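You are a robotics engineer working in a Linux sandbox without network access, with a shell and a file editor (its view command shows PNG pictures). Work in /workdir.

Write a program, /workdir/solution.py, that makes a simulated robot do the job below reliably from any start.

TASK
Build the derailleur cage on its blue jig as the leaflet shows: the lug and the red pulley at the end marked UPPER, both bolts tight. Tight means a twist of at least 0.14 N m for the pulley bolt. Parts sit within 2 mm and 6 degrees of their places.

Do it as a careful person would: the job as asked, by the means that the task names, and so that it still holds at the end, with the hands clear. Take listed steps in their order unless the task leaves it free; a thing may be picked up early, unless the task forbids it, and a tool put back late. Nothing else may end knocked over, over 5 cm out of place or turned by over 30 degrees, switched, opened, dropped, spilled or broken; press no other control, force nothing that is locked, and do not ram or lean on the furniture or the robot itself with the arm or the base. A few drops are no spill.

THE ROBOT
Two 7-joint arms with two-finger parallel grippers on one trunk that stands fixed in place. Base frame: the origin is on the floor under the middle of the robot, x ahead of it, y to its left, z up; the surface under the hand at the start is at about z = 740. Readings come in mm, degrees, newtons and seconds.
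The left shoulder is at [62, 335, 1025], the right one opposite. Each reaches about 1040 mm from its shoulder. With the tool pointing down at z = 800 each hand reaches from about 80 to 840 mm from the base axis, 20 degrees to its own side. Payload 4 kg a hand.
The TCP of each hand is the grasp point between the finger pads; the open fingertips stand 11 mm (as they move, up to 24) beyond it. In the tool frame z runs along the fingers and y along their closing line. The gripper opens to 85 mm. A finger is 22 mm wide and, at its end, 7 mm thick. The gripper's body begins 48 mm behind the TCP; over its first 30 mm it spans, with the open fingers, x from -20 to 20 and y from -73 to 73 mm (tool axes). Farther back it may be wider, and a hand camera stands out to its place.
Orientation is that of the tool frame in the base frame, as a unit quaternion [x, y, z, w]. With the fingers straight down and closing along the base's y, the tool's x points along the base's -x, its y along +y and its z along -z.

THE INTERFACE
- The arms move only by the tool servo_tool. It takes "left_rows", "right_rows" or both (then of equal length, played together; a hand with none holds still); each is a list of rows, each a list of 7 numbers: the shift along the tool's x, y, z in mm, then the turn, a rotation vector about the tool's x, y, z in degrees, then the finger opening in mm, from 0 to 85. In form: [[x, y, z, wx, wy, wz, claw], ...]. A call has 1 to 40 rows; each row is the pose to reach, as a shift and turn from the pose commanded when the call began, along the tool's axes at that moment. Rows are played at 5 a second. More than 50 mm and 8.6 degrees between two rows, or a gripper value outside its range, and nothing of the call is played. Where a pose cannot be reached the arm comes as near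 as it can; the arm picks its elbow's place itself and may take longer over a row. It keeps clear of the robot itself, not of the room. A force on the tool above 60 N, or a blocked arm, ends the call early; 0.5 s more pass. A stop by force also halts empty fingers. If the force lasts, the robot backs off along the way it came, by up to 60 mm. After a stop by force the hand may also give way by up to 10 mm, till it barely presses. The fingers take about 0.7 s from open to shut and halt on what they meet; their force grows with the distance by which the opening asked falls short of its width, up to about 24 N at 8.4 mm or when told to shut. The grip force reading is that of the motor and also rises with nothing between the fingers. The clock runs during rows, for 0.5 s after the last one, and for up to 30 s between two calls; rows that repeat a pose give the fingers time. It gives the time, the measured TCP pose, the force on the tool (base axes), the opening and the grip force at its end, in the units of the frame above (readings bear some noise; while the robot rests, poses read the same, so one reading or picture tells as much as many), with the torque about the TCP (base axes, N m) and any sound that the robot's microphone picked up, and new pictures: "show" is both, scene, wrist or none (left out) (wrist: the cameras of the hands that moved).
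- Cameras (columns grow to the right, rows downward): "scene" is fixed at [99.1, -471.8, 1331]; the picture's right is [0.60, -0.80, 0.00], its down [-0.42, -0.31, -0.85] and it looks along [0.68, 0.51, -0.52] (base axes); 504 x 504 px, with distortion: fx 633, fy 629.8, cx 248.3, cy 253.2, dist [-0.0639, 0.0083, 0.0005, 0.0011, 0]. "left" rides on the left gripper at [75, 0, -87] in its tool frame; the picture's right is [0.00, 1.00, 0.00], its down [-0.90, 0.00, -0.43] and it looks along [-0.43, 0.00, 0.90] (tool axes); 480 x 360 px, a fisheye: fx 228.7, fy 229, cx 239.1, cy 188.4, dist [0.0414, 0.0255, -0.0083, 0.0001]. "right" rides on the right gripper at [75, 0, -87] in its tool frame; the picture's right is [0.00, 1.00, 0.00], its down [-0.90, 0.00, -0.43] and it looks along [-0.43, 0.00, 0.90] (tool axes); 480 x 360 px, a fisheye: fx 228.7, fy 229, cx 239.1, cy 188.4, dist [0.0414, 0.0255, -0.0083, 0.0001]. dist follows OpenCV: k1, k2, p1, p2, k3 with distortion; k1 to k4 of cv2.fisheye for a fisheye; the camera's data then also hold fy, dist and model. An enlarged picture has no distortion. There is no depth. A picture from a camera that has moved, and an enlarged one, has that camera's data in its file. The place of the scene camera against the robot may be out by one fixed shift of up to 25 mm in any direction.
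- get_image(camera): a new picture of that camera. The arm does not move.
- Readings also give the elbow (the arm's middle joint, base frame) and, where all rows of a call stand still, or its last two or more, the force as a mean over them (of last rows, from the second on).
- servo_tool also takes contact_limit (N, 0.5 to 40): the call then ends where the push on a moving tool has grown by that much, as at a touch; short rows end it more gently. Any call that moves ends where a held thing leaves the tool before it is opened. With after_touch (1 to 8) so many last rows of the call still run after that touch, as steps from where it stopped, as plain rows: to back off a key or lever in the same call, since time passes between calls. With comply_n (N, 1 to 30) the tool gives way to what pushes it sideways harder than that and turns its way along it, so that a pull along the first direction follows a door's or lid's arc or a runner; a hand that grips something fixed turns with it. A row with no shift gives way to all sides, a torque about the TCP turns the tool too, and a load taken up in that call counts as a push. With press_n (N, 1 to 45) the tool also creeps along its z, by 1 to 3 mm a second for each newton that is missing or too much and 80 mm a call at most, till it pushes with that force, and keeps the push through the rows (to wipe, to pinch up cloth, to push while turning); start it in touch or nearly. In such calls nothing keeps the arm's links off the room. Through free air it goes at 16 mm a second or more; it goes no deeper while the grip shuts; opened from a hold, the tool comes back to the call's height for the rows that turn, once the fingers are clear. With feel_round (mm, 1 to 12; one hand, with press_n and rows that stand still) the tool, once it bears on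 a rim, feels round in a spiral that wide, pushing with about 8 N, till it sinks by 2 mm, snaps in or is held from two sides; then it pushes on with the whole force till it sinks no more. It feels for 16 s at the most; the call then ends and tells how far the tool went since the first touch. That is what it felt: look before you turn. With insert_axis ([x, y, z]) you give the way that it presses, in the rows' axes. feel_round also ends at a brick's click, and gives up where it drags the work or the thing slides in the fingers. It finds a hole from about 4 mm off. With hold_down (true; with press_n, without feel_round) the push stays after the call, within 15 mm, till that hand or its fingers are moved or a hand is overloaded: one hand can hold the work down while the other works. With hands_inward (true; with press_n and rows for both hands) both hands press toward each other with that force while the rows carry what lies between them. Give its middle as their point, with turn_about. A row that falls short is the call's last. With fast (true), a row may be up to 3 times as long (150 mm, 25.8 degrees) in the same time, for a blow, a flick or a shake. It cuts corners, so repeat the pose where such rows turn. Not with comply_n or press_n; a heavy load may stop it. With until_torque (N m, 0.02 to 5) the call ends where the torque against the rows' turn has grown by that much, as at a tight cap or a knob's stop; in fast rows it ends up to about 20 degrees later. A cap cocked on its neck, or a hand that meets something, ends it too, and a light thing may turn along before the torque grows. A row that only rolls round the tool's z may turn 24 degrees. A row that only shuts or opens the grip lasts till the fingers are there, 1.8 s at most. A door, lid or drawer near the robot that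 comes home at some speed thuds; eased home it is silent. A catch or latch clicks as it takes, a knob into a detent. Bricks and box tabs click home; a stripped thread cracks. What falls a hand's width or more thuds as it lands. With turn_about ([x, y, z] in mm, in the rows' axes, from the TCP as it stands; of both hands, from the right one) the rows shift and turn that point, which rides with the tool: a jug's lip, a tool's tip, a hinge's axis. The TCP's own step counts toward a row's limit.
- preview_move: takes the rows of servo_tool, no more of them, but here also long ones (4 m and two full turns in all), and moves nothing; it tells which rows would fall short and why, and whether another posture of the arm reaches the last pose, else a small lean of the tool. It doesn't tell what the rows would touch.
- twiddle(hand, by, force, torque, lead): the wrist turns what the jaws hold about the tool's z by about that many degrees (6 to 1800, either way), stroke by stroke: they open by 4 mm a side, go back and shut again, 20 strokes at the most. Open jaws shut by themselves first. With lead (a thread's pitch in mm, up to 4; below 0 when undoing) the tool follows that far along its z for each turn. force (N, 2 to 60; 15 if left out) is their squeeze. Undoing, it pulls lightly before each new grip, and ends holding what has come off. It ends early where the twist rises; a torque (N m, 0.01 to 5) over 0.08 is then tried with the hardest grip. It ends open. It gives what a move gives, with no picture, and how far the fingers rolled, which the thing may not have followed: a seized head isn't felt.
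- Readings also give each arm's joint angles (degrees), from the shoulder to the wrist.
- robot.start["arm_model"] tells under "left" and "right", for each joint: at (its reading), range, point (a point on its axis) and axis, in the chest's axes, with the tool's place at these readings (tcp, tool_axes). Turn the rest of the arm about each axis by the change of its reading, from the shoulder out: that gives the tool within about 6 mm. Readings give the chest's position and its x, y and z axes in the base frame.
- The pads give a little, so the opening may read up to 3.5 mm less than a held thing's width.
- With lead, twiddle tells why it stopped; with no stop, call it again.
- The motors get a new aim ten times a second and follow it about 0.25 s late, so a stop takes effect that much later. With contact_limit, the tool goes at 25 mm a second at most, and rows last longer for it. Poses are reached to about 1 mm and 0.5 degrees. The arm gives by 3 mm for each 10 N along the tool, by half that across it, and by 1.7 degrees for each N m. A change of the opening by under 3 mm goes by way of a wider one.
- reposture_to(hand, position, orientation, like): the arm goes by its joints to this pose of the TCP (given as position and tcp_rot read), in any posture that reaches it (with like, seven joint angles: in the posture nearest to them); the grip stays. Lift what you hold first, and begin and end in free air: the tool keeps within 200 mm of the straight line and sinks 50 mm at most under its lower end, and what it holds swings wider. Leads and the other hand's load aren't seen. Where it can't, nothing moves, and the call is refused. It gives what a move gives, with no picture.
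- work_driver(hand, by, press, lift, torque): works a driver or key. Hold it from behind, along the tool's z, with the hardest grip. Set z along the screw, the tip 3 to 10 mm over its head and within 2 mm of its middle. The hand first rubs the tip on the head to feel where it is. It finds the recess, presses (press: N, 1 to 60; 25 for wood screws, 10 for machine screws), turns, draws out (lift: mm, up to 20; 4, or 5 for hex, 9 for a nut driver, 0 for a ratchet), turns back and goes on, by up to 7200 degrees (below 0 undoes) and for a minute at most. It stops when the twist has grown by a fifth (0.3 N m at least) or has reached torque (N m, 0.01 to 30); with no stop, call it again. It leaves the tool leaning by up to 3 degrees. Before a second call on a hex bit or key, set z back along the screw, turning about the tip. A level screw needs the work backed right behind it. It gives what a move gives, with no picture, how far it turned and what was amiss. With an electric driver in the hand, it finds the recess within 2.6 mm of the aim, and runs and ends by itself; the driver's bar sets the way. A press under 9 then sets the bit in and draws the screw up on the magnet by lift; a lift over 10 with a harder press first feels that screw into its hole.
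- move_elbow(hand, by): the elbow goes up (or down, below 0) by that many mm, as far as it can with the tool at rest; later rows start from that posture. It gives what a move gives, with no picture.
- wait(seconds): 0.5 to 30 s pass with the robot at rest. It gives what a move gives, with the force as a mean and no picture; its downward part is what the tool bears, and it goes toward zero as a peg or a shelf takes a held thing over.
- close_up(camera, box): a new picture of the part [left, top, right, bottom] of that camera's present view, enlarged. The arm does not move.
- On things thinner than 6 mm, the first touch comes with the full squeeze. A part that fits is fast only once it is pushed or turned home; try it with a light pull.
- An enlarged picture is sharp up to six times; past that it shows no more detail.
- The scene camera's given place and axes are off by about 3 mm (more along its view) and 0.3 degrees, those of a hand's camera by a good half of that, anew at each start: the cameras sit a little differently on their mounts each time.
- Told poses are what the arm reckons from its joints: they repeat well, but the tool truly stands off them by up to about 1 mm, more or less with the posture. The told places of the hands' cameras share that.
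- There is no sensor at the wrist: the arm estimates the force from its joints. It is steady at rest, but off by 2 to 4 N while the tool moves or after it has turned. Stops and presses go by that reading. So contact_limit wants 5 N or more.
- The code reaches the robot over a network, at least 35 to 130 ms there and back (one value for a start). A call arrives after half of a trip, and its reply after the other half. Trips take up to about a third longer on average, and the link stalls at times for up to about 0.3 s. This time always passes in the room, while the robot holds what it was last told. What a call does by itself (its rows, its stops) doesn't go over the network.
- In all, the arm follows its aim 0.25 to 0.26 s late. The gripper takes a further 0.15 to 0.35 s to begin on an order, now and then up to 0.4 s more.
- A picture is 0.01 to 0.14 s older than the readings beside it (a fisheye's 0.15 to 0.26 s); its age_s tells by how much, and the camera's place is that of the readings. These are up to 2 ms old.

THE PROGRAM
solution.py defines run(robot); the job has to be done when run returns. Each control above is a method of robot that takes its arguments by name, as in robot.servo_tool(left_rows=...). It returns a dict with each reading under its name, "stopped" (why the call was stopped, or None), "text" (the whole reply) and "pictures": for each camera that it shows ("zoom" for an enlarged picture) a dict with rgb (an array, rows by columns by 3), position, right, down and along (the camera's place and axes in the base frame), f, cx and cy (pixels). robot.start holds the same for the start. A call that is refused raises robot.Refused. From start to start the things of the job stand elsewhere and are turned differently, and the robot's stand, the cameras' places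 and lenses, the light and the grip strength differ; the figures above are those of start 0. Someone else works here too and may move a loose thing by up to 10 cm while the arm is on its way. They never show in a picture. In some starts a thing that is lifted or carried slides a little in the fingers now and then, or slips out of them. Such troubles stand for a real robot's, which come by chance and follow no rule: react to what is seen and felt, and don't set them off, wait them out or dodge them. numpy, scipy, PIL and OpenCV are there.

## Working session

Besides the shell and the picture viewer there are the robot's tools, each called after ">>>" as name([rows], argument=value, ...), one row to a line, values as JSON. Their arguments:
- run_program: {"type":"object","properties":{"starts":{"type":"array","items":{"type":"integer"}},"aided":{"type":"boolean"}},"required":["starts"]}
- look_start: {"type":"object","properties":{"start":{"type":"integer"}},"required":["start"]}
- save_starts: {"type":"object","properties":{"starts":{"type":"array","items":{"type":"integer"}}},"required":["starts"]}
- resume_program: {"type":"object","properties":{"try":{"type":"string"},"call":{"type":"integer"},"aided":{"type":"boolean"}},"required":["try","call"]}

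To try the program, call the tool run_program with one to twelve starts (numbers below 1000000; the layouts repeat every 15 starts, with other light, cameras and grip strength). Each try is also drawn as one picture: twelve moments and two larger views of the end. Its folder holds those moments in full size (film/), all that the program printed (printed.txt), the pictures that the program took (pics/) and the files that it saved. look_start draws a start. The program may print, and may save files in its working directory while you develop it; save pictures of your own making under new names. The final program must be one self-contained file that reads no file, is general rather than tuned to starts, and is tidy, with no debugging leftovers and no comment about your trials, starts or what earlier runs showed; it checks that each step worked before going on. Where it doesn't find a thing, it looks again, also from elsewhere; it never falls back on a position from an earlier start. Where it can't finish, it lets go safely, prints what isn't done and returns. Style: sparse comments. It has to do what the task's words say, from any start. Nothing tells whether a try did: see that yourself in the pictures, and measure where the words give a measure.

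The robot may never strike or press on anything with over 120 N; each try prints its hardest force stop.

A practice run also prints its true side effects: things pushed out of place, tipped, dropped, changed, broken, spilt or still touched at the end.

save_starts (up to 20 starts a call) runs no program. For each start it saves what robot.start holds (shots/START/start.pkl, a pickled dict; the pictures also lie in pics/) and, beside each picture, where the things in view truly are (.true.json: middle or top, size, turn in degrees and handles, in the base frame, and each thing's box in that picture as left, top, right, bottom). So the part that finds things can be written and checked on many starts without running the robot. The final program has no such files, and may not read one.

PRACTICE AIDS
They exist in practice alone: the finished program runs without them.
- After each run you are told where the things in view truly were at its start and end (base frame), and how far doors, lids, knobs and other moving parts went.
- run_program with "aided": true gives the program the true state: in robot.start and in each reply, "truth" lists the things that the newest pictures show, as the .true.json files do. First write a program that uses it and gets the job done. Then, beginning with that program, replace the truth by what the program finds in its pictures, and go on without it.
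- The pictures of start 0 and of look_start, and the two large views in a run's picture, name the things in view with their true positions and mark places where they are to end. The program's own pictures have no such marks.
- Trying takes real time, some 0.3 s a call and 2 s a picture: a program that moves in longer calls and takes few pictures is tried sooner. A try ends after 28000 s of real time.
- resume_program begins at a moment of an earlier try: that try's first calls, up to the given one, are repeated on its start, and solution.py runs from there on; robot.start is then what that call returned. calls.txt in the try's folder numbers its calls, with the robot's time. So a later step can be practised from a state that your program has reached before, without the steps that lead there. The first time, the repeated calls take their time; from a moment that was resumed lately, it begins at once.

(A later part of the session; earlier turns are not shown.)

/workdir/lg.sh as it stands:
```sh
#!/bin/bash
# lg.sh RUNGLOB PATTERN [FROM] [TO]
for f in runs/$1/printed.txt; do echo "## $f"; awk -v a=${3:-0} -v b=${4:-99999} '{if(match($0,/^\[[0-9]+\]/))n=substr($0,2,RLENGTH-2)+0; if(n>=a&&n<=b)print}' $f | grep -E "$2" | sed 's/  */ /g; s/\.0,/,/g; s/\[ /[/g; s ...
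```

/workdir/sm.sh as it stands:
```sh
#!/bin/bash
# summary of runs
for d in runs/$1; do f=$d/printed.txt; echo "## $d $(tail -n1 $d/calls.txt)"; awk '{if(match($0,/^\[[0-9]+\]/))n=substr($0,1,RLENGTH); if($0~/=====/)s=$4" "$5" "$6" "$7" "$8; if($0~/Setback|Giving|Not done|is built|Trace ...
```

>>> run_program(starts=[75,76,77,78,79,80,81,82,83,84,85,86])

```text
start 75: the program ran to its end; ended at 1072 s after 528 calls; force stops 0; side effects: none; picture: runs/049_start75/film.png
truly, at the start (base frame, mm): outer cage plate middle [651.0, 164.0, 767.0], turned -90.0 degrees; inner cage plate middle [739.0, 167.0, 761.0], turned -95.0 degrees; upper pulley middle [708.0, -165.0, 762.0], turned -90.0 degrees; pulley bush middle [660.0, -165.0, 762.0], turned -90.0 degrees; dust shield middle [626.0, -148.0, 761.0], turned -90.0 degrees; dust shield middle [626.0, -224.0, 761.0], turned -90.0 degrees; lower pulley middle [708.0, -243.0, 762.0], turned -90.0 degrees; pulley bush middle [662.0, -192.0, 750.0], turned -94.0 degrees; dust shield middle [626.0, -186.0, 761.0], turned -90.0 degrees; dust shield middle [626.0, -262.0, 761.0], turned -90.0 degrees; pulley bolt middle [808.0, -134.0, 747.0], turned -80.0 degrees; pulley bolt middle [791.0, -205.0, 755.0], turned -70.0 degrees; nineteen tooth sprocket middle [628.0, -406.0, 788.0], turned 90.0 degrees; hex driver middle [768.0, -253.0, 815.0], turned -90.0 degrees; seventeen tooth sprocket middle [683.0, -406.0, 784.0], turned 90.0 degrees; twenty-five tooth sprocket middle [737.0, -407.0, 801.0], turned 90.0 degrees
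truly, at the end (base frame, mm): outer cage plate middle [691.0, -15.0, 781.0], turned -91.0 degrees; inner cage plate middle [688.0, -19.0, 787.0], turned -91.0 degrees; upper pulley middle [688.0, 27.0, 781.0], turned -50.0 degrees; pulley bush middle [688.0, 26.0, 781.0], turned -72.0 degrees; dust shield middle [688.0, 26.0, 778.0], turned -72.0 degrees; dust shield middle [688.0, 26.0, 785.0], turned -72.0 degrees; lower pulley middle [688.0, -65.0, 781.0], turned -99.0 degrees; pulley bush middle [687.0, -65.0, 781.0], turned -110.0 degrees; dust shield middle [687.0, -66.0, 785.0], turned -76.0 degrees; dust shield middle [687.0, -65.0, 778.0], turned -60.0 degrees; pulley bolt middle [688.0, 26.0, 787.0], turned -65.0 degrees; pulley bolt middle [687.0, -66.0, 787.0], turned 163.0 degrees; fifteen tooth sprocket middle [628.0, -522.0, 780.0], turned 90.0 degrees; nineteen tooth sprocket middle [628.0, -406.0, 788.0], turned 90.0 degrees; twenty-one tooth sprocket middle [683.0, -522.0, 793.0], turned 90.0 degrees; seventeen tooth sprocket middle [683.0, -406.0, 784.0], turned 90.0 degrees
                                                                                                                                                                                                                                                                                                                                                                                                                                                                                                                                                                                                                                                                                                                                                                                                                                                                                                                                                                                                                                                                                                                                                                                                                                                                                                                                   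                                                                                                                                                                                                                                                                                                                                                                                                                                                                                                                                                                                                                                                                                                                                                                                                                                                                                                                                                                                                                                                                                                                                                                                                                                                               .

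start 76: the program ran to its end; ended at 1303 s after 828 calls; force stops 0; side effects: none; picture: runs/049_start76/film.png
truly, at the start (base frame, mm): outer cage plate middle [551.0, 214.0, 767.0], turned -90.0 degrees; inner cage plate middle [619.0, 219.0, 756.0], turned -90.0 degrees; upper pulley middle [608.0, -115.0, 762.0], turned -90.0 degrees; pulley bush middle [560.0, -115.0, 762.0], turned -90.0 degrees; dust shield middle [526.0, -98.0, 761.0], turned -90.0 degrees; dust shield middle [526.0, -174.0, 761.0], turned -90.0 degrees; lower pulley middle [608.0, -193.0, 762.0], turned -90.0 degrees; pulley bush middle [560.0, -195.0, 762.0], turned -90.0 degrees; dust shield middle [526.0, -136.0, 761.0], turned -90.0 degrees; dust shield middle [527.0, -225.0, 755.0], turned -94.0 degrees; pulley bolt middle [745.0, -89.0, 747.0], turned -63.0 degrees; pulley bolt middle [764.0, -131.0, 747.0], turned 150.0 degrees; hex driver middle [668.0, -203.0, 815.0], turned -90.0 degrees; nineteen tooth sprocket middle [528.0, -356.0, 788.0], turned 90.0 degrees; seventeen tooth sprocket middle [583.0, -356.0, 784.0], turned 90.0 degrees; twenty-five tooth sprocket middle [637.0, -357.0, 801.0], turned 90.0 degrees
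truly, at the end (base frame, mm): outer cage plate middle [591.0, 35.0, 781.0], turned -90.0 degrees; inner cage plate middle [589.0, 30.0, 787.0], turned -90.0 degrees; upper pulley middle [589.0, 76.0, 781.0], turned -67.0 degrees; pulley bush middle [589.0, 76.0, 781.0], turned -78.0 degrees; dust shield middle [589.0, 76.0, 778.0], turned -78.0 degrees; dust shield middle [588.0, -16.0, 778.0], turned -74.0 degrees; lower pulley middle [588.0, -15.0, 781.0], turned 14.0 degrees; pulley bush middle [588.0, -16.0, 781.0], turned -90.0 degrees; dust shield middle [589.0, 76.0, 785.0], turned -111.0 degrees; pulley bolt middle [588.0, 76.0, 787.0], turned -65.0 degrees; pulley bolt middle [588.0, -16.0, 787.0], turned 165.0 degrees; fifteen tooth sprocket middle [528.0, -472.0, 780.0], turned 90.0 degrees; nineteen tooth sprocket middle [528.0, -356.0, 788.0], turned 90.0 degrees; twenty-one tooth sprocket middle [583.0, -472.0, 793.0], turned 90.0 degrees; seventeen tooth sprocket middle [583.0, -356.0, 784.0], turned 90.0 degrees; twenty-three tooth sprocket middle [638.0, -472.0, 797.0], turned 90.0 degrees
                                                                                                                                                                                                                                                                                                                                                                                                                                                                                                                                                                                                                                                                                                                                                                                                                                                                                                                                                                                                                                                                                                                                                                                                                                                                                                                      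                                                                                                                                                                                                                                                                                                                                                                                                                                                                                                                                                                                                                                                                                                                                                                                                                                                                                                                                                                                                                                                                                                                                                                                                                                                                            .

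start 77: the program ran to its end; ended at 1015 s after 513 calls; force stops 0; side effects: none; picture: runs/049_start77/film.png
truly, at the start (base frame, mm): outer cage plate middle [551.0, 164.0, 767.0], turned -90.0 degrees; inner cage plate middle [668.0, 163.0, 756.0], turned -90.0 degrees; upper pulley middle [608.0, -165.0, 762.0], turned -90.0 degrees; pulley bush middle [562.0, -177.0, 750.0], turned -92.0 degrees; dust shield middle [526.0, -148.0, 761.0], turned -90.0 degrees; dust shield middle [526.0, -224.0, 761.0], turned -90.0 degrees; lower pulley middle [608.0, -243.0, 762.0], turned -90.0 degrees; pulley bush middle [560.0, -245.0, 762.0], turned -90.0 degrees; dust shield middle [526.0, -186.0, 761.0], turned -90.0 degrees; dust shield middle [526.0, -262.0, 761.0], turned -90.0 degrees; pulley bolt middle [718.0, -55.0, 747.0], turned -84.0 degrees; pulley bolt middle [762.0, -202.0, 747.0], turned 124.0 degrees; nineteen tooth sprocket middle [528.0, -406.0, 788.0], turned 90.0 degrees; seventeen tooth sprocket middle [583.0, -406.0, 784.0], turned 90.0 degrees; hex driver middle [668.0, -253.0, 815.0], turned -90.0 degrees; twenty-five tooth sprocket middle [637.0, -407.0, 801.0], turned 90.0 degrees
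truly, at the end (base frame, mm): outer cage plate middle [591.0, -16.0, 781.0], turned -91.0 degrees; inner cage plate middle [588.0, -20.0, 787.0], turned 90.0 degrees; upper pulley middle [589.0, 26.0, 781.0], turned -66.0 degrees; dust shield middle [589.0, 26.0, 785.0], turned -75.0 degrees; dust shield middle [589.0, 26.0, 778.0], turned -74.0 degrees; lower pulley middle [587.0, -66.0, 781.0], turned 27.0 degrees; pulley bush middle [589.0, 26.0, 781.0], turned -92.0 degrees; dust shield middle [587.0, -66.0, 778.0], turned -75.0 degrees; dust shield middle [587.0, -66.0, 785.0], turned -75.0 degrees; pulley bolt middle [589.0, 26.0, 787.0], turned -83.0 degrees; pulley bolt middle [587.0, -66.0, 787.0], turned -146.0 degrees; fifteen tooth sprocket middle [528.0, -522.0, 780.0], turned 90.0 degrees; nineteen tooth sprocket middle [528.0, -406.0, 788.0], turned 90.0 degrees; twenty-one tooth sprocket middle [583.0, -522.0, 793.0], turned 90.0 degrees; seventeen tooth sprocket middle [583.0, -406.0, 784.0], turned 90.0 degrees; twenty-three tooth sprocket middle [638.0, -522.0, 797.0], turned 90.0 degrees
                                                                                                                                                                                                                                                                                                                                                                                                                                                                                                                                                                                                                                                                                                                                                                                                                                                                                                                                                                                                                                                                                                                                                                                                                                                                                                                     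                                                                                                                                                                                                                                                                                                                                                                                                                                                                                                                                                                                                                                                                                                                                                                                                                                                                                                                                                                                                                                                                                                                                                                                                                                                                             .

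start 78: the program ran to its end; ended at 1596 s after 1284 calls; force stops 0; side effects: none; picture: runs/049_start78/film.png
truly, at the start (base frame, mm): outer cage plate middle [651.0, 313.0, 767.0], turned -90.0 degrees; inner cage plate middle [730.0, 314.0, 761.0], turned -94.0 degrees; upper pulley middle [708.0, -15.0, 762.0], turned -90.0 degrees; pulley bush middle [660.0, -15.0, 762.0], turned -90.0 degrees; dust shield middle [626.0, 2.0, 761.0], turned -90.0 degrees; dust shield middle [626.0, -74.0, 761.0], turned -90.0 degrees; lower pulley middle [708.0, -93.0, 762.0], turned -90.0 degrees; pulley bush middle [660.0, -95.0, 762.0], turned -90.0 degrees; dust shield middle [626.0, -36.0, 761.0], turned -90.0 degrees; dust shield middle [626.0, -112.0, 761.0], turned -90.0 degrees; pulley bolt middle [840.0, 62.0, 747.0], turned -108.0 degrees; nineteen tooth sprocket middle [628.0, -257.0, 788.0], turned 90.0 degrees; seventeen tooth sprocket middle [683.0, -257.0, 784.0], turned 90.0 degrees; hex driver middle [768.0, -103.0, 815.0], turned -90.0 degrees; twenty-five tooth sprocket middle [737.0, -257.0, 801.0], turned 90.0 degrees; fifteen tooth sprocket middle [628.0, -372.0, 780.0], turned 90.0 degrees
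truly, at the end (base frame, mm): outer cage plate middle [691.0, 134.0, 781.0], turned -90.0 degrees; inner cage plate middle [688.0, 129.0, 787.0], turned 90.0 degrees; upper pulley middle [689.0, 176.0, 781.0], turned -16.0 degrees; pulley bush middle [688.0, 84.0, 781.0], turned 15.0 degrees; dust shield middle [689.0, 176.0, 785.0], turned -36.0 degrees; dust shield middle [689.0, 176.0, 778.0], turned -73.0 degrees; lower pulley middle [687.0, 84.0, 781.0], turned -68.0 degrees; pulley bush middle [689.0, 176.0, 781.0], turned -73.0 degrees; dust shield middle [688.0, 84.0, 778.0], turned -75.0 degrees; dust shield middle [688.0, 84.0, 785.0], turned -62.0 degrees; pulley bolt middle [688.0, 84.0, 787.0], turned -97.0 degrees; pulley bolt middle [689.0, 176.0, 787.0], turned -1.0 degrees; fifteen tooth sprocket middle [628.0, -372.0, 780.0], turned 90.0 degrees; nineteen tooth sprocket middle [628.0, -257.0, 788.0], turned 90.0 degrees; twenty-one tooth sprocket middle [683.0, -372.0, 793.0], turned 90.0 degrees; seventeen tooth sprocket middle [683.0, -257.0, 784.0], turned 90.0 degrees
                                                                                                                                                                                                                                                                                                                                                                                                                                                                                                                                                                                                                                                                                                                                                                                                                                                                                                                                                                                                                                                                                                                                                                                                                                                                                                                                       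                                                                                                                                                                                                                                                                                                                                                                                                                                                                                                                                                                                                                                                                                                                                                                                                                                                                                                                                                                                                                                                                                                                                                                                                                                                           .

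start 79: the program ran to its end; ended at 1030 s after 591 calls; force stops 0; side effects: none; picture: runs/049_start79/film.png
truly, at the start (base frame, mm): outer cage plate middle [601.0, 214.0, 767.0], turned -90.0 degrees; inner cage plate middle [688.0, 215.0, 761.0], turned -94.0 degrees; upper pulley middle [658.0, -115.0, 762.0], turned -90.0 degrees; pulley bush middle [610.0, -137.0, 750.0], turned 91.0 degrees; dust shield middle [576.0, -98.0, 761.0], turned -90.0 degrees; dust shield middle [576.0, -174.0, 761.0], turned -90.0 degrees; lower pulley middle [658.0, -193.0, 762.0], turned -90.0 degrees; pulley bush middle [604.0, -172.0, 750.0], turned 116.0 degrees; dust shield middle [576.0, -136.0, 761.0], turned -90.0 degrees; dust shield middle [582.0, -246.0, 741.0], turned -91.0 degrees; pulley bolt middle [783.0, -42.0, 747.0], turned -128.0 degrees; pulley bolt middle [774.0, -109.0, 747.0], turned -40.0 degrees; nineteen tooth sprocket middle [578.0, -356.0, 788.0], turned 90.0 degrees; hex driver middle [718.0, -203.0, 815.0], turned -90.0 degrees; seventeen tooth sprocket middle [633.0, -356.0, 784.0], turned 90.0 degrees; twenty-five tooth sprocket middle [687.0, -357.0, 801.0], turned 90.0 degrees
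truly, at the end (base frame, mm): outer cage plate middle [641.0, 35.0, 781.0], turned -91.0 degrees; inner cage plate middle [638.0, 30.0, 787.0], turned -91.0 degrees; upper pulley middle [638.0, 76.0, 781.0], turned -66.0 degrees; pulley bush middle [638.0, -16.0, 781.0], turned 179.0 degrees; dust shield middle [638.0, -16.0, 778.0], turned -91.0 degrees; dust shield middle [639.0, 76.0, 778.0], turned -75.0 degrees; lower pulley middle [638.0, -16.0, 781.0], turned 26.0 degrees; pulley bush middle [639.0, 76.0, 781.0], turned 85.0 degrees; dust shield middle [639.0, 76.0, 785.0], turned -75.0 degrees; dust shield middle [637.0, -16.0, 785.0], turned 164.0 degrees; pulley bolt middle [639.0, 76.0, 787.0], turned -129.0 degrees; pulley bolt middle [637.0, -16.0, 787.0], turned -41.0 degrees; fifteen tooth sprocket middle [578.0, -472.0, 780.0], turned 90.0 degrees; nineteen tooth sprocket middle [578.0, -356.0, 788.0], turned 90.0 degrees; twenty-one tooth sprocket middle [633.0, -472.0, 793.0], turned 90.0 degrees; seventeen tooth sprocket middle [633.0, -356.0, 784.0], turned 90.0 degrees
                                                                                                                                                                                                                                                                                                                                                                                                                                                                                                                                                                                                                                                                                                                                                                                                                                                                                                                                                                                                                                                                                                                                                                                                                                                                                                                                       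                                                                                                                                                                                                                                                                                                                                                                                                                                                                                                                                                                                                                                                                                                                                                                                                                                                                                                                                                                                                                                                                                                                                                                                                                                                           .

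start 80: the program ran to its end; ended at 1196 s after 761 calls; force stops 0; side effects: none; picture: runs/049_start80/film.png
truly, at the start (base frame, mm): outer cage plate middle [601.0, 214.0, 767.0], turned -90.0 degrees; inner cage plate middle [709.0, 219.0, 761.0], turned -91.0 degrees; upper pulley middle [658.0, -115.0, 762.0], turned -90.0 degrees; pulley bush middle [611.0, -127.0, 750.0], turned -92.0 degrees; dust shield middle [576.0, -98.0, 761.0], turned -90.0 degrees; dust shield middle [576.0, -174.0, 761.0], turned -90.0 degrees; lower pulley middle [658.0, -193.0, 762.0], turned -90.0 degrees; pulley bush middle [608.0, -161.0, 750.0], turned -88.0 degrees; dust shield middle [576.0, -136.0, 761.0], turned -94.0 degrees; dust shield middle [607.0, -218.0, 749.0], turned -87.0 degrees; pulley bolt middle [802.0, -32.0, 747.0], turned 22.0 degrees; pulley bolt middle [809.0, -121.0, 747.0], turned 97.0 degrees; nineteen tooth sprocket middle [578.0, -356.0, 788.0], turned 90.0 degrees; seventeen tooth sprocket middle [633.0, -356.0, 784.0], turned 90.0 degrees; twenty-five tooth sprocket middle [687.0, -357.0, 801.0], turned 90.0 degrees; hex driver middle [718.0, -203.0, 815.0], turned -90.0 degrees
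truly, at the end (base frame, mm): outer cage plate middle [641.0, 35.0, 781.0], turned -91.0 degrees; inner cage plate middle [638.0, 31.0, 787.0], turned -91.0 degrees; upper pulley middle [639.0, 77.0, 781.0], turned -68.0 degrees; dust shield middle [637.0, -15.0, 778.0], turned -92.0 degrees; dust shield middle [639.0, 76.0, 778.0], turned -77.0 degrees; lower pulley middle [637.0, -15.0, 781.0], turned 27.0 degrees; pulley bush middle [639.0, 76.0, 781.0], turned -77.0 degrees; dust shield middle [639.0, 76.0, 785.0], turned -69.0 degrees; dust shield middle [637.0, -15.0, 785.0], turned -46.0 degrees; pulley bolt middle [637.0, -16.0, 787.0], turned 21.0 degrees; pulley bolt middle [639.0, 76.0, 787.0], turned 127.0 degrees; fifteen tooth sprocket middle [578.0, -472.0, 780.0], turned 90.0 degrees; nineteen tooth sprocket middle [578.0, -356.0, 788.0], turned 90.0 degrees; twenty-one tooth sprocket middle [633.0, -472.0, 793.0], turned 90.0 degrees; seventeen tooth sprocket middle [633.0, -356.0, 784.0], turned 90.0 degrees; twenty-three tooth sprocket middle [688.0, -472.0, 797.0], turned 90.0 degrees
                                                                                                                                                                                                                                                                                                                                                                                                                                                                                                                                                                                                                                                                                                                                                                                                                                                                                                                                                                                                                                                                                                                                                                                                                                                                                                                        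                                                                                                                                                                                                                                                                                                                                                                                                                                                                                                                                                                                                                                                                                                                                                                                                                                                                                                                                                                                                                                                                                                                                                                                                                                                                          .

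start 81: the program ran to its end; ended at 1088 s after 544 calls; force stops 0; side effects: none; picture: runs/049_start81/film.png
truly, at the start (base frame, mm): outer cage plate middle [601.0, 164.0, 767.0], turned -90.0 degrees; inner cage plate middle [690.0, 167.0, 761.0], turned -93.0 degrees; upper pulley middle [658.0, -165.0, 762.0], turned -90.0 degrees; pulley bush middle [610.0, -165.0, 762.0], turned -90.0 degrees; dust shield middle [576.0, -148.0, 761.0], turned -90.0 degrees; dust shield middle [576.0, -224.0, 761.0], turned -90.0 degrees; lower pulley middle [658.0, -243.0, 762.0], turned -90.0 degrees; pulley bush middle [610.0, -245.0, 762.0], turned -90.0 degrees; dust shield middle [576.0, -186.0, 761.0], turned -90.0 degrees; dust shield middle [579.0, -273.0, 756.0], turned -96.0 degrees; pulley bolt middle [734.0, -80.0, 747.0], turned -23.0 degrees; nineteen tooth sprocket middle [578.0, -406.0, 788.0], turned 90.0 degrees; hex driver middle [718.0, -253.0, 815.0], turned -90.0 degrees; seventeen tooth sprocket middle [633.0, -406.0, 784.0], turned 90.0 degrees; twenty-five tooth sprocket middle [687.0, -407.0, 801.0], turned 90.0 degrees; fifteen tooth sprocket middle [578.0, -522.0, 780.0], turned 90.0 degrees
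truly, at the end (base frame, mm): outer cage plate middle [641.0, -15.0, 781.0], turned -89.0 degrees; inner cage plate middle [638.0, -19.0, 787.0], turned -90.0 degrees; upper pulley middle [637.0, 27.0, 781.0], turned -48.0 degrees; pulley bush middle [637.0, 27.0, 781.0], turned -71.0 degrees; dust shield middle [637.0, 27.0, 785.0], turned -71.0 degrees; dust shield middle [639.0, -66.0, 778.0], turned -72.0 degrees; lower pulley middle [639.0, -66.0, 781.0], turned 29.0 degrees; pulley bush middle [639.0, -66.0, 781.0], turned -90.0 degrees; dust shield middle [637.0, 27.0, 778.0], turned -71.0 degrees; pulley bolt middle [638.0, 26.0, 787.0], turned -19.0 degrees; pulley bolt middle [639.0, -66.0, 787.0], turned 163.0 degrees; fifteen tooth sprocket middle [578.0, -522.0, 780.0], turned 90.0 degrees; nineteen tooth sprocket middle [578.0, -406.0, 788.0], turned 90.0 degrees; twenty-one tooth sprocket middle [633.0, -522.0, 793.0], turned 90.0 degrees; seventeen tooth sprocket middle [633.0, -406.0, 784.0], turned 90.0 degrees; twenty-three tooth sprocket middle [688.0, -522.0, 797.0], turned 90.0 degrees
                                                                                                                                                                                                                                                                                                                                                                                                                                                                                                                                                                                                                                                                                                                                                                                                                                                                                                                                                                                                                                                                                                                                                                                                                                                                                                                     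                                                                                                                                                                                                                                                                                                                                                                                                                                                                                                                                                                                                                                                                                                                                                                                                                                                                                                                                                                                                                                                                                                                                                                                                                                                                             .

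start 82: the program ran to its end; ended at 1380 s after 1643 calls; force stops 0; side effects: none; picture: runs/049_start82/film.png
truly, at the start (base frame, mm): outer cage plate middle [601.0, 213.0, 767.0], turned -90.0 degrees; inner cage plate middle [693.0, 215.0, 761.0], turned -90.0 degrees; upper pulley middle [658.0, -115.0, 762.0], turned -90.0 degrees; pulley bush middle [711.0, -111.0, 750.0], turned -90.0 degrees; dust shield middle [576.0, -98.0, 761.0], turned -90.0 degrees; dust shield middle [576.0, -174.0, 761.0], turned -90.0 degrees; lower pulley middle [658.0, -193.0, 762.0], turned -90.0 degrees; pulley bush middle [610.0, -195.0, 762.0], turned -90.0 degrees; dust shield middle [576.0, -136.0, 761.0], turned -90.0 degrees; dust shield middle [576.0, -212.0, 761.0], turned -90.0 degrees; pulley bolt middle [678.0, -60.0, 747.0], turned 88.0 degrees; pulley bolt middle [806.0, -116.0, 747.0], turned 100.0 degrees; nineteen tooth sprocket middle [578.0, -357.0, 788.0], turned 90.0 degrees; hex driver middle [718.0, -203.0, 815.0], turned -90.0 degrees; seventeen tooth sprocket middle [633.0, -357.0, 784.0], turned 90.0 degrees; twenty-five tooth sprocket middle [687.0, -357.0, 801.0], turned 90.0 degrees
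truly, at the end (base frame, mm): outer cage plate middle [641.0, 35.0, 781.0], turned -89.0 degrees; inner cage plate middle [693.0, 215.0, 761.0], turned -90.0 degrees; upper pulley middle [638.0, 76.0, 781.0], turned -60.0 degrees; pulley bush middle [639.0, -16.0, 781.0], turned -131.0 degrees; dust shield middle [619.0, 73.0, 783.0], turned -112.0 degrees; dust shield middle [639.0, -16.0, 778.0], turned -89.0 degrees; lower pulley middle [640.0, -16.0, 781.0], turned 16.0 degrees; pulley bush middle [637.0, 76.0, 781.0], turned -91.0 degrees; dust shield middle [637.0, 76.0, 785.0], turned -105.0 degrees; dust shield middle [637.0, 76.0, 778.0], turned -69.0 degrees; pulley bolt middle [678.0, -60.0, 747.0], turned 88.0 degrees; pulley bolt middle [806.0, -116.0, 747.0], turned 100.0 degrees; fifteen tooth sprocket middle [578.0, -472.0, 780.0], turned 90.0 degrees; nineteen tooth sprocket middle [578.0, -357.0, 788.0], turned 90.0 degrees; twenty-one tooth sprocket middle [633.0, -472.0, 793.0], turned 90.0 degrees; seventeen tooth sprocket middle [633.0, -357.0, 784.0], turned 90.0 degrees
                                                                                                                                                                                                                                                                                                                                                                                                                                                                                                                                                                                                                                                                                                                                                                                                                                                                                                                                                                                                                                                                                                                                                                                                                                                                                                                                   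                                                                                                                                                                                                                                                                                                                                                                                                                                                                                                                                                                                                                                                                                                                                                                                                                                                                                                                                                                                                                                                                                                                                                                                                                                                               .

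start 83: the program ran to its end; ended at 1093 s after 499 calls; force stops 0; side effects: none; picture: runs/049_start83/film.png
truly, at the start (base frame, mm): outer cage plate middle [651.0, 213.0, 767.0], turned -90.0 degrees; inner cage plate middle [743.0, 215.0, 761.0], turned -90.0 degrees; upper pulley middle [708.0, -115.0, 762.0], turned -90.0 degrees; pulley bush middle [659.0, -100.0, 750.0], turned -84.0 degrees; dust shield middle [626.0, -98.0, 761.0], turned -90.0 degrees; dust shield middle [626.0, -174.0, 761.0], turned -90.0 degrees; lower pulley middle [708.0, -193.0, 762.0], turned -90.0 degrees; pulley bush middle [660.0, -195.0, 762.0], turned -90.0 degrees; dust shield middle [643.0, -133.0, 749.0], turned -91.0 degrees; dust shield middle [626.0, -212.0, 761.0], turned -90.0 degrees; pulley bolt middle [756.0, -109.0, 755.0], turned 179.0 degrees; pulley bolt middle [775.0, -152.0, 755.0], turned 146.0 degrees; nineteen tooth sprocket middle [628.0, -357.0, 788.0], turned 90.0 degrees; hex driver middle [768.0, -203.0, 815.0], turned -90.0 degrees; seventeen tooth sprocket middle [683.0, -357.0, 784.0], turned 90.0 degrees
truly, at the end (base frame, mm): outer cage plate middle [691.0, 35.0, 781.0], turned -89.0 degrees; inner cage plate middle [688.0, 30.0, 787.0], turned -90.0 degrees; upper pulley middle [687.0, 76.0, 781.0], turned -65.0 degrees; pulley bush middle [689.0, -16.0, 781.0], turned 42.0 degrees; dust shield middle [687.0, 76.0, 778.0], turned -85.0 degrees; dust shield middle [689.0, -16.0, 778.0], turned -73.0 degrees; lower pulley middle [689.0, -16.0, 781.0], turned 17.0 degrees; pulley bush middle [687.0, 76.0, 781.0], turned -52.0 degrees; dust shield middle [688.0, -16.0, 785.0], turned -90.0 degrees;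 dust shield middle [687.0, 76.0, 785.0], turned -70.0 degrees; pulley bolt middle [687.0, 76.0, 787.0], turned -178.0 degrees; pulley bolt middle [689.0, -16.0, 787.0], turned 166.0 degrees; fifteen tooth sprocket middle [628.0, -472.0, 780.0], turned 90.0 degrees; nineteen tooth sprocket middle [628.0, -357.0, 788.0], turned 90.0 degrees; twenty-one tooth sprocket middle [683.0, -472.0, 793.0], turned 90.0 degrees; seventeen tooth sprocket middle [683.0, -357.0, 784.0], turned 90.0 degrees
                                                                                                                                                                                                                                                                                                                                                                                                                                                                                                                                                                                                                                                                                                                                                                                                                                                                                                                                                                                                                                                                                                                                                                                                                                                                                                                                                                                                                                                                                                                                                                                                                                                                                                                                                                                                                                                                                                                                                                               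                                                                                                                                                                                                                                                                                                                                                                                                                                                                                                                                                                                                                   .

start 84: the program ran to its end; ended at 989 s after 513 calls; force stops 0; side effects: none; picture: runs/049_start84/film.png
truly, at the start (base frame, mm): outer cage plate middle [651.0, 114.0, 767.0], turned -90.0 degrees; inner cage plate middle [738.0, 114.0, 761.0], turned -92.0 degrees; upper pulley middle [708.0, -215.0, 762.0], turned -90.0 degrees; pulley bush middle [660.0, -215.0, 762.0], turned -90.0 degrees; dust shield middle [626.0, -198.0, 761.0], turned -90.0 degrees; dust shield middle [626.0, -274.0, 761.0], turned -90.0 degrees; lower pulley middle [708.0, -293.0, 762.0], turned -90.0 degrees; pulley bush middle [660.0, -295.0, 762.0], turned -90.0 degrees; dust shield middle [626.0, -236.0, 761.0], turned -90.0 degrees; dust shield middle [626.0, -312.0, 761.0], turned -90.0 degrees; pulley bolt middle [757.0, -91.0, 747.0], turned -149.0 degrees; pulley bolt middle [758.0, -219.0, 755.0], turned -91.0 degrees; nineteen tooth sprocket middle [628.0, -456.0, 788.0], turned 90.0 degrees; seventeen tooth sprocket middle [683.0, -456.0, 784.0], turned 90.0 degrees; hex driver middle [768.0, -303.0, 815.0], turned -90.0 degrees; fifteen tooth sprocket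 middle [628.0, -572.0, 780.0], turned 90.0 degrees
truly, at the end (base frame, mm): outer cage plate middle [691.0, -66.0, 781.0], turned -90.0 degrees; inner cage plate middle [688.0, -70.0, 787.0], turned -90.0 degrees; upper pulley middle [689.0, -24.0, 781.0], turned -49.0 degrees; pulley bush middle [688.0, -24.0, 781.0], turned -75.0 degrees; dust shield middle [688.0, -24.0, 778.0], turned -72.0 degrees; dust shield middle [688.0, -24.0, 785.0], turned -58.0 degrees; lower pulley middle [687.0, -116.0, 781.0], turned 26.0 degrees; pulley bush middle [687.0, -116.0, 781.0], turned -106.0 degrees; dust shield middle [687.0, -116.0, 785.0], turned -90.0 degrees; dust shield middle [687.0, -116.0, 778.0], turned -76.0 degrees; pulley bolt middle [688.0, -24.0, 787.0], turned -133.0 degrees; pulley bolt middle [688.0, -116.0, 787.0], turned -76.0 degrees; fifteen tooth sprocket middle [628.0, -572.0, 780.0], turned 90.0 degrees; nineteen tooth sprocket middle [628.0, -456.0, 788.0], turned 90.0 degrees; twenty-one tooth sprocket middle [683.0, -572.0, 793.0], turned 90.0 degrees; seventeen tooth sprocket middle [683.0, -456.0, 784.0], turned 90.0 degrees
                                                                                                                                                                                                                                                                                                                                                                                                                                                                                                                                                                                                                                                                                                                                                                                                                                                                                                                                                                                                                                                                                                                                                                                                                                                                     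                                                                                                                                                                                                                                                                                                                                                                                                                                                                                                                                                                                                                                                                                                                                                                                                                                                                                                                                                                                                                                                                                                                                                                                                                                                                                                                             .

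start 85: the program ran to its end; ended at 982 s after 535 calls; force stops 0; side effects: none; picture: runs/049_start85/film.png
truly, at the start (base frame, mm): outer cage plate middle [601.0, 313.0, 767.0], turned -90.0 degrees; inner cage plate middle [698.0, 314.0, 761.0], turned -87.0 degrees; upper pulley middle [658.0, -15.0, 762.0], turned -90.0 degrees; pulley bush middle [610.0, -15.0, 762.0], turned -90.0 degrees; dust shield middle [576.0, 2.0, 761.0], turned -90.0 degrees; dust shield middle [576.0, -74.0, 761.0], turned -90.0 degrees; lower pulley middle [658.0, -93.0, 762.0], turned -90.0 degrees; pulley bush middle [610.0, -95.0, 762.0], turned -90.0 degrees; dust shield middle [576.0, -36.0, 761.0], turned -90.0 degrees; dust shield middle [576.0, -112.0, 761.0], turned -89.0 degrees; pulley bolt middle [740.0, 66.0, 747.0], turned -81.0 degrees; pulley bolt middle [759.0, -34.0, 747.0], turned -26.0 degrees; nineteen tooth sprocket middle [578.0, -257.0, 788.0], turned 90.0 degrees; seventeen tooth sprocket middle [633.0, -257.0, 784.0], turned 90.0 degrees; hex driver middle [718.0, -103.0, 815.0], turned -90.0 degrees; twenty-five tooth sprocket middle [687.0, -257.0, 801.0], turned 90.0 degrees
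truly, at the end (base frame, mm): outer cage plate middle [641.0, 134.0, 781.0], turned -91.0 degrees; inner cage plate middle [638.0, 130.0, 787.0], turned -90.0 degrees; upper pulley middle [638.0, 176.0, 781.0], turned -15.0 degrees; pulley bush middle [638.0, 176.0, 781.0], turned -71.0 degrees; dust shield middle [638.0, 176.0, 778.0], turned -71.0 degrees; dust shield middle [638.0, 176.0, 785.0], turned -58.0 degrees; lower pulley middle [637.0, 83.0, 781.0], turned -71.0 degrees; pulley bush middle [637.0, 83.0, 781.0], turned -89.0 degrees; dust shield middle [637.0, 83.0, 778.0], turned -89.0 degrees; dust shield middle [638.0, 84.0, 785.0], turned -75.0 degrees; pulley bolt middle [638.0, 176.0, 787.0], turned -51.0 degrees; pulley bolt middle [638.0, 84.0, 787.0], turned -41.0 degrees; fifteen tooth sprocket middle [578.0, -372.0, 780.0], turned 90.0 degrees; nineteen tooth sprocket middle [578.0, -257.0, 788.0], turned 90.0 degrees; twenty-one tooth sprocket middle [633.0, -372.0, 793.0], turned 90.0 degrees; seventeen tooth sprocket middle [633.0, -257.0, 784.0], turned 90.0 degrees
                                                                                                                                                                                                                                                                                                                                                                                                                                                                                                                                                                                                                                                                                                                                                                                                                                                                                                                                                                                                                                                                                                                                                                                                                                                                                                                                    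                                                                                                                                                                                                                                                                                                                                                                                                                                                                                                                                                                                                                                                                                                                                                                                                                                                                                                                                                                                                                                                                                                                                                                                                                                                              .

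start 86: the program ran to its end; ended at 573 s after 596 calls; force stops 0; side effects: none; picture: runs/049_start86/film.png
truly, at the start (base frame, mm): outer cage plate middle [601.0, 214.0, 767.0], turned -90.0 degrees; inner cage plate middle [679.0, 216.0, 761.0], turned -97.0 degrees; upper pulley middle [658.0, -115.0, 762.0], turned -90.0 degrees; pulley bush middle [609.0, -130.0, 750.0], turned -88.0 degrees; dust shield middle [576.0, -98.0, 761.0], turned -90.0 degrees; dust shield middle [576.0, -174.0, 761.0], turned -90.0 degrees; lower pulley middle [658.0, -193.0, 762.0], turned -90.0 degrees; pulley bush middle [709.0, -159.0, 750.0], turned -68.0 degrees; dust shield middle [576.0, -136.0, 761.0], turned -90.0 degrees; dust shield middle [576.0, -212.0, 761.0], turned -90.0 degrees; pulley bolt middle [725.0, -72.0, 747.0], turned -72.0 degrees; pulley bolt middle [798.0, -165.0, 747.0], turned 172.0 degrees; nineteen tooth sprocket middle [578.0, -356.0, 788.0], turned 90.0 degrees; seventeen tooth sprocket middle [633.0, -356.0, 784.0], turned 90.0 degrees; hex driver middle [718.0, -203.0, 815.0], turned -90.0 degrees; twenty-five tooth sprocket middle [687.0, -357.0, 801.0], turned 90.0 degrees
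truly, at the end (base frame, mm): outer cage plate middle [641.0, 35.0, 781.0], turned -90.0 degrees; inner cage plate middle [679.0, 216.0, 761.0], turned -97.0 degrees; upper pulley middle [657.0, -115.0, 762.0], turned -95.0 degrees; dust shield middle [576.0, -98.0, 761.0], turned -90.0 degrees; dust shield middle [638.0, -15.0, 778.0], turned -72.0 degrees; lower pulley middle [658.0, -193.0, 762.0], turned -90.0 degrees; pulley bush middle [638.0, 77.0, 781.0], turned -4.0 degrees; dust shield middle [576.0, -136.0, 761.0], turned -90.0 degrees; dust shield middle [638.0, 76.0, 778.0], turned -71.0 degrees; pulley bolt middle [725.0, -72.0, 747.0], turned -72.0 degrees; pulley bolt middle [798.0, -165.0, 747.0], turned 172.0 degrees; fifteen tooth sprocket middle [578.0, -472.0, 780.0], turned 90.0 degrees; nineteen tooth sprocket middle [578.0, -356.0, 788.0], turned 90.0 degrees; twenty-one tooth sprocket middle [633.0, -472.0, 793.0], turned 90.0 degrees; seventeen tooth sprocket middle [633.0, -356.0, 784.0], turned 90.0 degrees; twenty-three tooth sprocket middle [688.0, -472.0, 797.0], turned 90.0 degrees
                                                                                                                                                                                                                                                                                                                                                                                                                                                                                                                                                                                                                                                                                                                                                                                                                                                                                                                                                                                                                                                                                                                                                                                                                                                                                                               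                                                                                                                                                                                                                                                                                                                                                                                                                                                                                                                                                                                                                                                                                                                                                                                                                                                                                                                                                                                                                                                                                                                                                                                                                                                                                   .
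```

```bash
cd /workdir; H=10 ./sm.sh '049_*'
```

```text
## runs/049_start75 528 1071.5 s servo_tool
[527] The cage is built and both bolts are tight.
## runs/049_start76 828 1302.6 s servo_tool
[201] [201] servo_tool stopped in row 7 (right hand): the held thing left the tool; the commanded pose is now the measured one
[201] Setback: the dust shield is no longer in the fingers.
[361] Setback: the dust shield is not where it was seen.
[556] [556] servo_tool stopped in row 5 (left hand): the held thing left the tool; the commanded pose is now the measured one
[556] Setback: the fingers missed the inner plate.
[827] The cage is built and both bolts are tight.
## runs/049_start77 513 1015.2 s servo_tool
[251] [251] servo_tool left hand out of reach, approached as far as the arm can: row 2 (row 2: joint 6 at its end (1 is at the sho
[512] The cage is built and both bolts are tight.
## runs/049_start78 1284 1595.4 s servo_tool
[148] Setback: the bush at UPPER did not reach its seat.
[168] Setback: the dust shield at UPPER has come off.
[678] Setback: the dust shield lay where the fingers could not take it.
[726] Setback: the fingers missed the dust shield.
3 [1246] Setback: the place for the tip of the driver is not in sight.
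[1281] [1281] servo_tool heard: thud
[1281] Not done: tightening the bolt at LOWER; tightening the bolt at UPPER; putting the driver back; checking the cage.
## runs/049_start79 591 1030.0 s servo_tool
[488] [488] servo_tool stopped in row 11 (right hand): the held thing left the tool; the commanded pose is now the measured one
[590] The cage is built and both bolts are tight.
## runs/049_start80 761 1196.4 s servo_tool
2 [197] Setback: the fingers missed the dust shield.
[373] Setback: the dust shield is not where it was seen.
[430] Setback: the dust shield lay where the fingers could not take it.
[564] [564] servo_tool stopped in row 10 (left hand): the held thing left the tool; the commanded pose is now the measured one
[637] [637] servo_tool stopped in row 17 (right hand): the held thing left the tool; the commanded pose is now the measured one
[642] [642] servo_tool stopped in row 16 (right hand): the held thing left the tool; the commanded pose is now the measured one
[645] [645] servo_tool stopped in row 13 (right hand): the held thing left the tool; the commanded pose is now the measured one
[760] The cage is built and both bolts are tight.
## runs/049_start81 544 1088.2 s servo_tool
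[262] Setback: the fingers missed the dust shield.
[543] The cage is built and both bolts are tight.
## runs/049_start82 1643 1380.2 s servo_tool
[201] [201] servo_tool stopped in row 6 (right hand): the held thing left the tool; the commanded pose is now the measured one
[201] Setback: the dust shield is no longer in the fingers.
2 [401] Setback: the dust shield lay where the fingers could not take it.
[807] Setback: the dust shield at LOWER did not reach its seat.
[852] Setback: the dust shield at UPPER has come off.
2 [976] Setback: the dust shield lay where the fingers could not take it.
[1642] Giving up: no dust shield was found.
[1642] Not done: fitting the dust shield at LOWER; fitting the inner plate; fitting the bolt at UPPER; screwing in the bolt at UPP
## runs/049_start83 499 1093.2 s servo_tool
[223] Setback: the fingers missed the dust shield.
[498] The cage is built and both bolts are tight.
## runs/049_start84 513 988.7 s servo_tool
[512] The cage is built and both bolts are tight.
## runs/049_start85 535 981.6 s servo_tool
[534] The cage is built and both bolts are tight.
## runs/049_start86 596 573.2 s reposture_to
[126] [126] servo_tool stopped in row 8 (right hand): the held thing left the tool; the commanded pose is now the measured one
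[126] Setback: the bush is no longer in the fingers.
[172] Setback: the fingers missed the bush.
2 [199] Setback: the bush lay where the fingers could not take it.
[594] Giving up: no bush was found.
[596] Not done: fitting the bush at LOWER; fitting the red pulley at UPPER; fitting the purple pulley at LOWER; fitting the dust s
```

```bash
cd /workdir; W=140 ./lg.sh 049_start78 'measure|driver|bit|tube|thud|turn|head' 1150 1284; W=150 ./lg.sh 049_start86 'found|plan|drag|gripped|inspect|Setback' 118 260
```

```text
## runs/049_start78/printed.txt
[1157] inspect bolt head [0.72 0.28 -3.68] 0.0 0.68
[1191] measure [687.76 83.46 788. ] [-2.63 -0.94 0. ] -0.0 [0.99] 1.0
[1204] inspect bolt head [-0.04 -0.24 2.52] 0.0 0.77
[1208] inspect bolt head [-0.03 -0.08 1.57] 0.0 0.65
[1235] inspect bolt head [-0.2 0.05 -3.96] 0.0 0.68
[1235] driver left [-47.69 0. 81.32] -11.66 16.08
[1242] measure [687.61 79.82 794.3 ] [-0.16 -3.63 -0. ] 0.0 [0.25] 0.53
[1244] measure [687.31 85.11 794.3 ] [-0.45 1.65 0. ] -0.0 [0.34] 0.53
[1246] measure [688.16 80.69 794.3 ] [0.4 -2.77 0. ] -0.0 [0.3] 0.57
Setback: the place for the tip of the driver is not in sight.
[1248] measure [687.31 86.29 794.3 ] [-0.45 2.83 -0. ] -0.0 [0.32] 0.42
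[1250] measure [687.85 85.46 794.3 ] [0.09 2.01 0. ] 0.0 [0.31] 0.43
[1252] measure [688.18 80.73 794.3 ] [0.41 -2.72 -0. ] -0.0 [0.25] 0.55
Setback: the place for the tip of the driver is not in sight.
[1254] measure [687.28 86.43 794.3 ] [-0.48 2.97 -0. ] -0.0 [0.27] 0.43
[1256] measure [687.86 85.4 794.3 ] [0.1 1.94 0. ] -0.0 [0.31] 0.48
[1258] measure [688.2 80.64 794.3 ] [0.44 -2.81 0. ] -0.0 [0.27] 0.62
Setback: the place for the tip of the driver is not in sight.
[1262] measure [768.66 -100.87 793.5 ] [-0.36 3.04 0. ] -0.0 [0.67] 0.93
[1264] bit [0.68 -10.52 -0. ] 0.0 0.81 [-7.47 7.44 89.98]
[1266] turn [0.1 0.1 -14.3] [0.9 0.5 0.9]
[1268] bit [0.16 -0.21 -0. ] 0.0 0.74 [-7.72 7.5 89.98]
[1270] turn [-0. 0.3 -14.4] [0.1 0.2 -0.9]
[1272] tube end [1.79 -0.83 -29.14] [-0.5 -0.6 -0.1]
[1274] tube end [2.81 -2.22 -28.84] [0.1 -1.6 -0.5]
[1276] tube end [-0.8 0.16 -28.88] [0.2 0.7 -0.3]
[1278] tube end [2.7 -0.44 -29.18] [0. 1.7 0.9]
[1280] tube end [-1.6 -1.64 -28.98] [1.2 -0.5 1. ]
[1281] heard: thud
Not done: tightening the bolt at LOWER; tightening the bolt at UPPER; putting the driver back; checking the cage.
## runs/049_start86/printed.txt
[121] inspect bush [0.13 0.07 0. ] 0.0 0.96
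[121] plan bush [608.45 -129.7 750.5 ] True 2.44 right pick(-60 15) drop(31 15) local[-9.2 0. -1.9] open 20 False
[124] gripped 12.0 [-3.3 1.7 1.8] [0.35 0.3 -0.45] [-8.98 0.39 22.34]
Setback: the bush is no longer in the fingers.
[130] inspect bush [2.06 -7.29 -11.17] 89.8 0.32
[134] inspect bush [-0.74 1.12 0.69] 0.0 0.21
[138] inspect dust shield [0.15 -0.07 -0.19] 0.0 0.77
[142] inspect dust shield [0.44 -0.02 0.46] 0.0 0.76
[165] found bush [675.58 -86.64 754.05] 89
[165] found bush [711. -159.54 750.5 ] 0
[165] plan bush [711. -159.54 750.5 ] True 4.83 right pick(120 -20) drop(166 -20) local[9.2 0. -1.5] open 20 False
[169] inspect bush [-2.38 2.13 0. ] 0.0 0.87
[169] plan bush [708.61 -157.41 750.5 ] True 4.64 right pick(105 -10) drop(151 -10) local[7.5 -0. -1.6] open 20 False
[172] gripped 20.4 [-0.9 1.2 1.1] [0.39 0.49 17.79] [10.52 -0.6 40.46]
Setback: the fingers missed the bush.
[174] plan bush [708.61 -157.41 750.5 ] True 4.79 right pick(105 -25) drop(166 -25) local[9.2 -0. -1.5] open 20 True
[178] inspect bush [0.68 -1.01 -0. ] 0.0 0.85
[178] plan bush [709.3 -158.43 750.5 ] True 4.37 right pick(105 -25) drop(166 -25) local[9.2 0. -1.5] open 20 True
[182] gripped 12.0 [1.3 1.8 7. ] [0.28 0.54 -0.45] [9.12 0.32 22.67]
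[195] inspect bush [-1.16 0.15 1.14] 0.0 0.7
[195] drag right [680.65 -86.25 779.28] (30 15) [-5.94 44.61 0. ]
[199] dragged [-3.55 36.85 -11.88] [1.1 -8.9 5.9]
Setback: the bush lay where the fingers could not take it.
[205] inspect bush [-3.83 -3.62 -5.85] 0.0 0.25
[209] inspect bush [-9.57 -5.87 -21.33] 87.04 0.29
[213] inspect bush [0.06 -0.23 1.5 ] 0.0 0.75
[217] inspect dust shield [0.55 -0.14 0.72] 0.0 0.77
[240] found bush [669.57 -90.9 754.06] 89
[240] drag right [671.64 -92.7 775.75] (30 15) [20.35 14.53 0. ]
[242] dragged [1.96 4. 7.05] [2.2 6.8 -1.9]
Setback: the bush lay where the fingers could not take it.
[248] inspect bush [4.17 -3.97 0.55] 88.16 0.37
[252] inspect bush [1.2 4.57 10.84] 89.19 0.3
[256] inspect bush [0.01 0.21 1.54] 0.0 0.73
[260] inspect dust shield [0.8 -0.1 0.02] 0.0 0.79
```

```bash
cd /workdir; W=150 ./lg.sh 049_start82 'found|plan|drag|gripped|inspect|Setback|lowered|gauged|in hand' 300 1020
```

```text
## runs/049_start82/printed.txt
[300] gauged -0.4 [-0.5 0.2 -0.6]
[303] lowered 0 [0.29 0.11 11.96] (9 13.35 10.6) [-0.2 0.6 2.9] 19.9
[309] inspect dust shield [0.59 -0.11 0.86] 0.0 0.76
[398] found dust shield [609.52 -9.41 749.24] 62
[398] drag right [603.61 -6.97 779.67] (150 -30) [-40.35 -19.93 0. ]
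[401] dragged [-5.11 3.47 4.13] [-3. -0.6 1.3]
Setback: the dust shield lay where the fingers could not take it.
[407] inspect dust shield [2.61 1.79 5.44] 0.0 0.34
[411] inspect dust shield [1.82 1.07 3.58] 0.0 0.36
[415] inspect dust shield [-0.04 0.63 1.37] 0.0 0.75
[420] inspect purple pulley [1.56 -0.51 -0.12] 0.0 0.79
[711] found dust shield [609.74 -17.98 749.4 ] 65
[711] drag left [604.08 -20.07 779.93] (-150 -30) [-37.78 24.45 0. ]
[714] dragged [-7.58 0.07 2.77] [-2.5 0.5 0.1]
Setback: the dust shield lay where the fingers could not take it.
[720] inspect dust shield [3.24 -1.31 5.91] 0.0 0.31
[724] inspect dust shield [0.52 -1.12 0.41] 0.0 0.36
[728] inspect dust shield [-0.22 -0.49 1.46] 0.0 0.71
[733] inspect purple pulley [1.68 -1.1 0.74] 0.0 0.84
[778] found dust shield [617.5 71.93 786.19] 0
[778] plan dust shield [617.5 71.93 786.19] True 1.32 left pick(0 10) drop(-30 10) local[-0. 0. -2.4] open 28 False
[782] inspect dust shield [0.86 1.57 -3.36] 0.0 0.64
[782] plan dust shield [618.36 73.51 782.83] True 4.06 left pick(0 10) drop(-30 10) local[-9.2 0. 0.2] open 28 True
[786] gripped 19.9 [-0.7 3.1 4. ] [0.35 1.59 -2.33] [-9.32 0.09 24.13]
[791] in hand [-16.11 0.02 22.94] [-6.79 0.02 -1.2 ] 0.29 0.15
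[793] gauged 5.23 [1.1 -0.6 0.5]
[796] gauged 5.33 [-1. -0.7 2.8]
[802] in hand [-16.3 0.04 22.9 ] [-6.98 0.04 -1.23] 0.23 0.16
[804] gauged 5.13 [-0.1 -0.1 -0.4]
[807] gauged 5.33 [-0.1 0.5 0.9]
Setback: the dust shield at LOWER did not reach its seat.
[836] found dust shield [503.05 20.91 740.85] 0
[840] inspect dust shield [2.85 -1.48 6.21] 0.0 0.32
[844] inspect dust shield [-2.28 -0.13 -5.18] 0.0 0.37
[848] inspect dust shield [-0.3 0.39 -1.05] 0.0 0.32
[852] inspect dust shield [-1.53 -0.02 -2.17] 0.0 0.35
Setback: the dust shield at UPPER has come off.
[857] inspect purple pulley [1.07 -1.48 0.59] 0.0 0.84
[861] inspect red pulley [0.55 -1.42 1.4 ] 0.0 0.79
[861] plan dust shield [503.05 20.91 740.85] True 4.48 left pick(-30 10) drop(-30 10) local[-9.2 -0. -0.1] open 28 True
[865] inspect dust shield [-0.07 0.28 -0. ] 0.0 0.67
[865] plan dust shield [502.99 21.18 740.85] True 3.87 left pick(-30 10) drop(-30 10) local[-9.2 0. -0.1] open 28 True
[869] gripped 19.7 [-0.7 1.1 6.7] [0.42 -0.26 -0.86] [-8.88 -0.08 23.78]
[874] in hand [-9.46 -0.07 23.67] [-0.58 -0.07 -0.11] 0.12 0.54
[876] gauged 0.01 [-0.7 -0.9 2.1]
[879] lowered 0 [-0.28 0.01 10.06] (9 13.35 10.6) [1.9 -0.9 -0.5] 19.7
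[885] inspect dust shield [-0.1 -0.01 1.56] 0.0 0.7
[974] found dust shield [610.72 78.78 749.23] 62
[974] drag left [604.78 76.62 779.66] (-150 -30) [-44.99 1.1 0. ]
[976] dragged [-5.38 -0.72 4.54] [-2.1 -1.7 -1.2]
Setback: the dust shield lay where the fingers could not take it.
[982] inspect dust shield [-2.98 -0.02 -1.07] 0.0 0.34
[986] inspect dust shield [-2.66 0.18 -0.49] 0.0 0.36
[990] inspect dust shield [2.4 0.28 1.49] 0.0 0.71
[995] inspect purple pulley [-1.42 -1.41 0.81] 0.0 0.86
```

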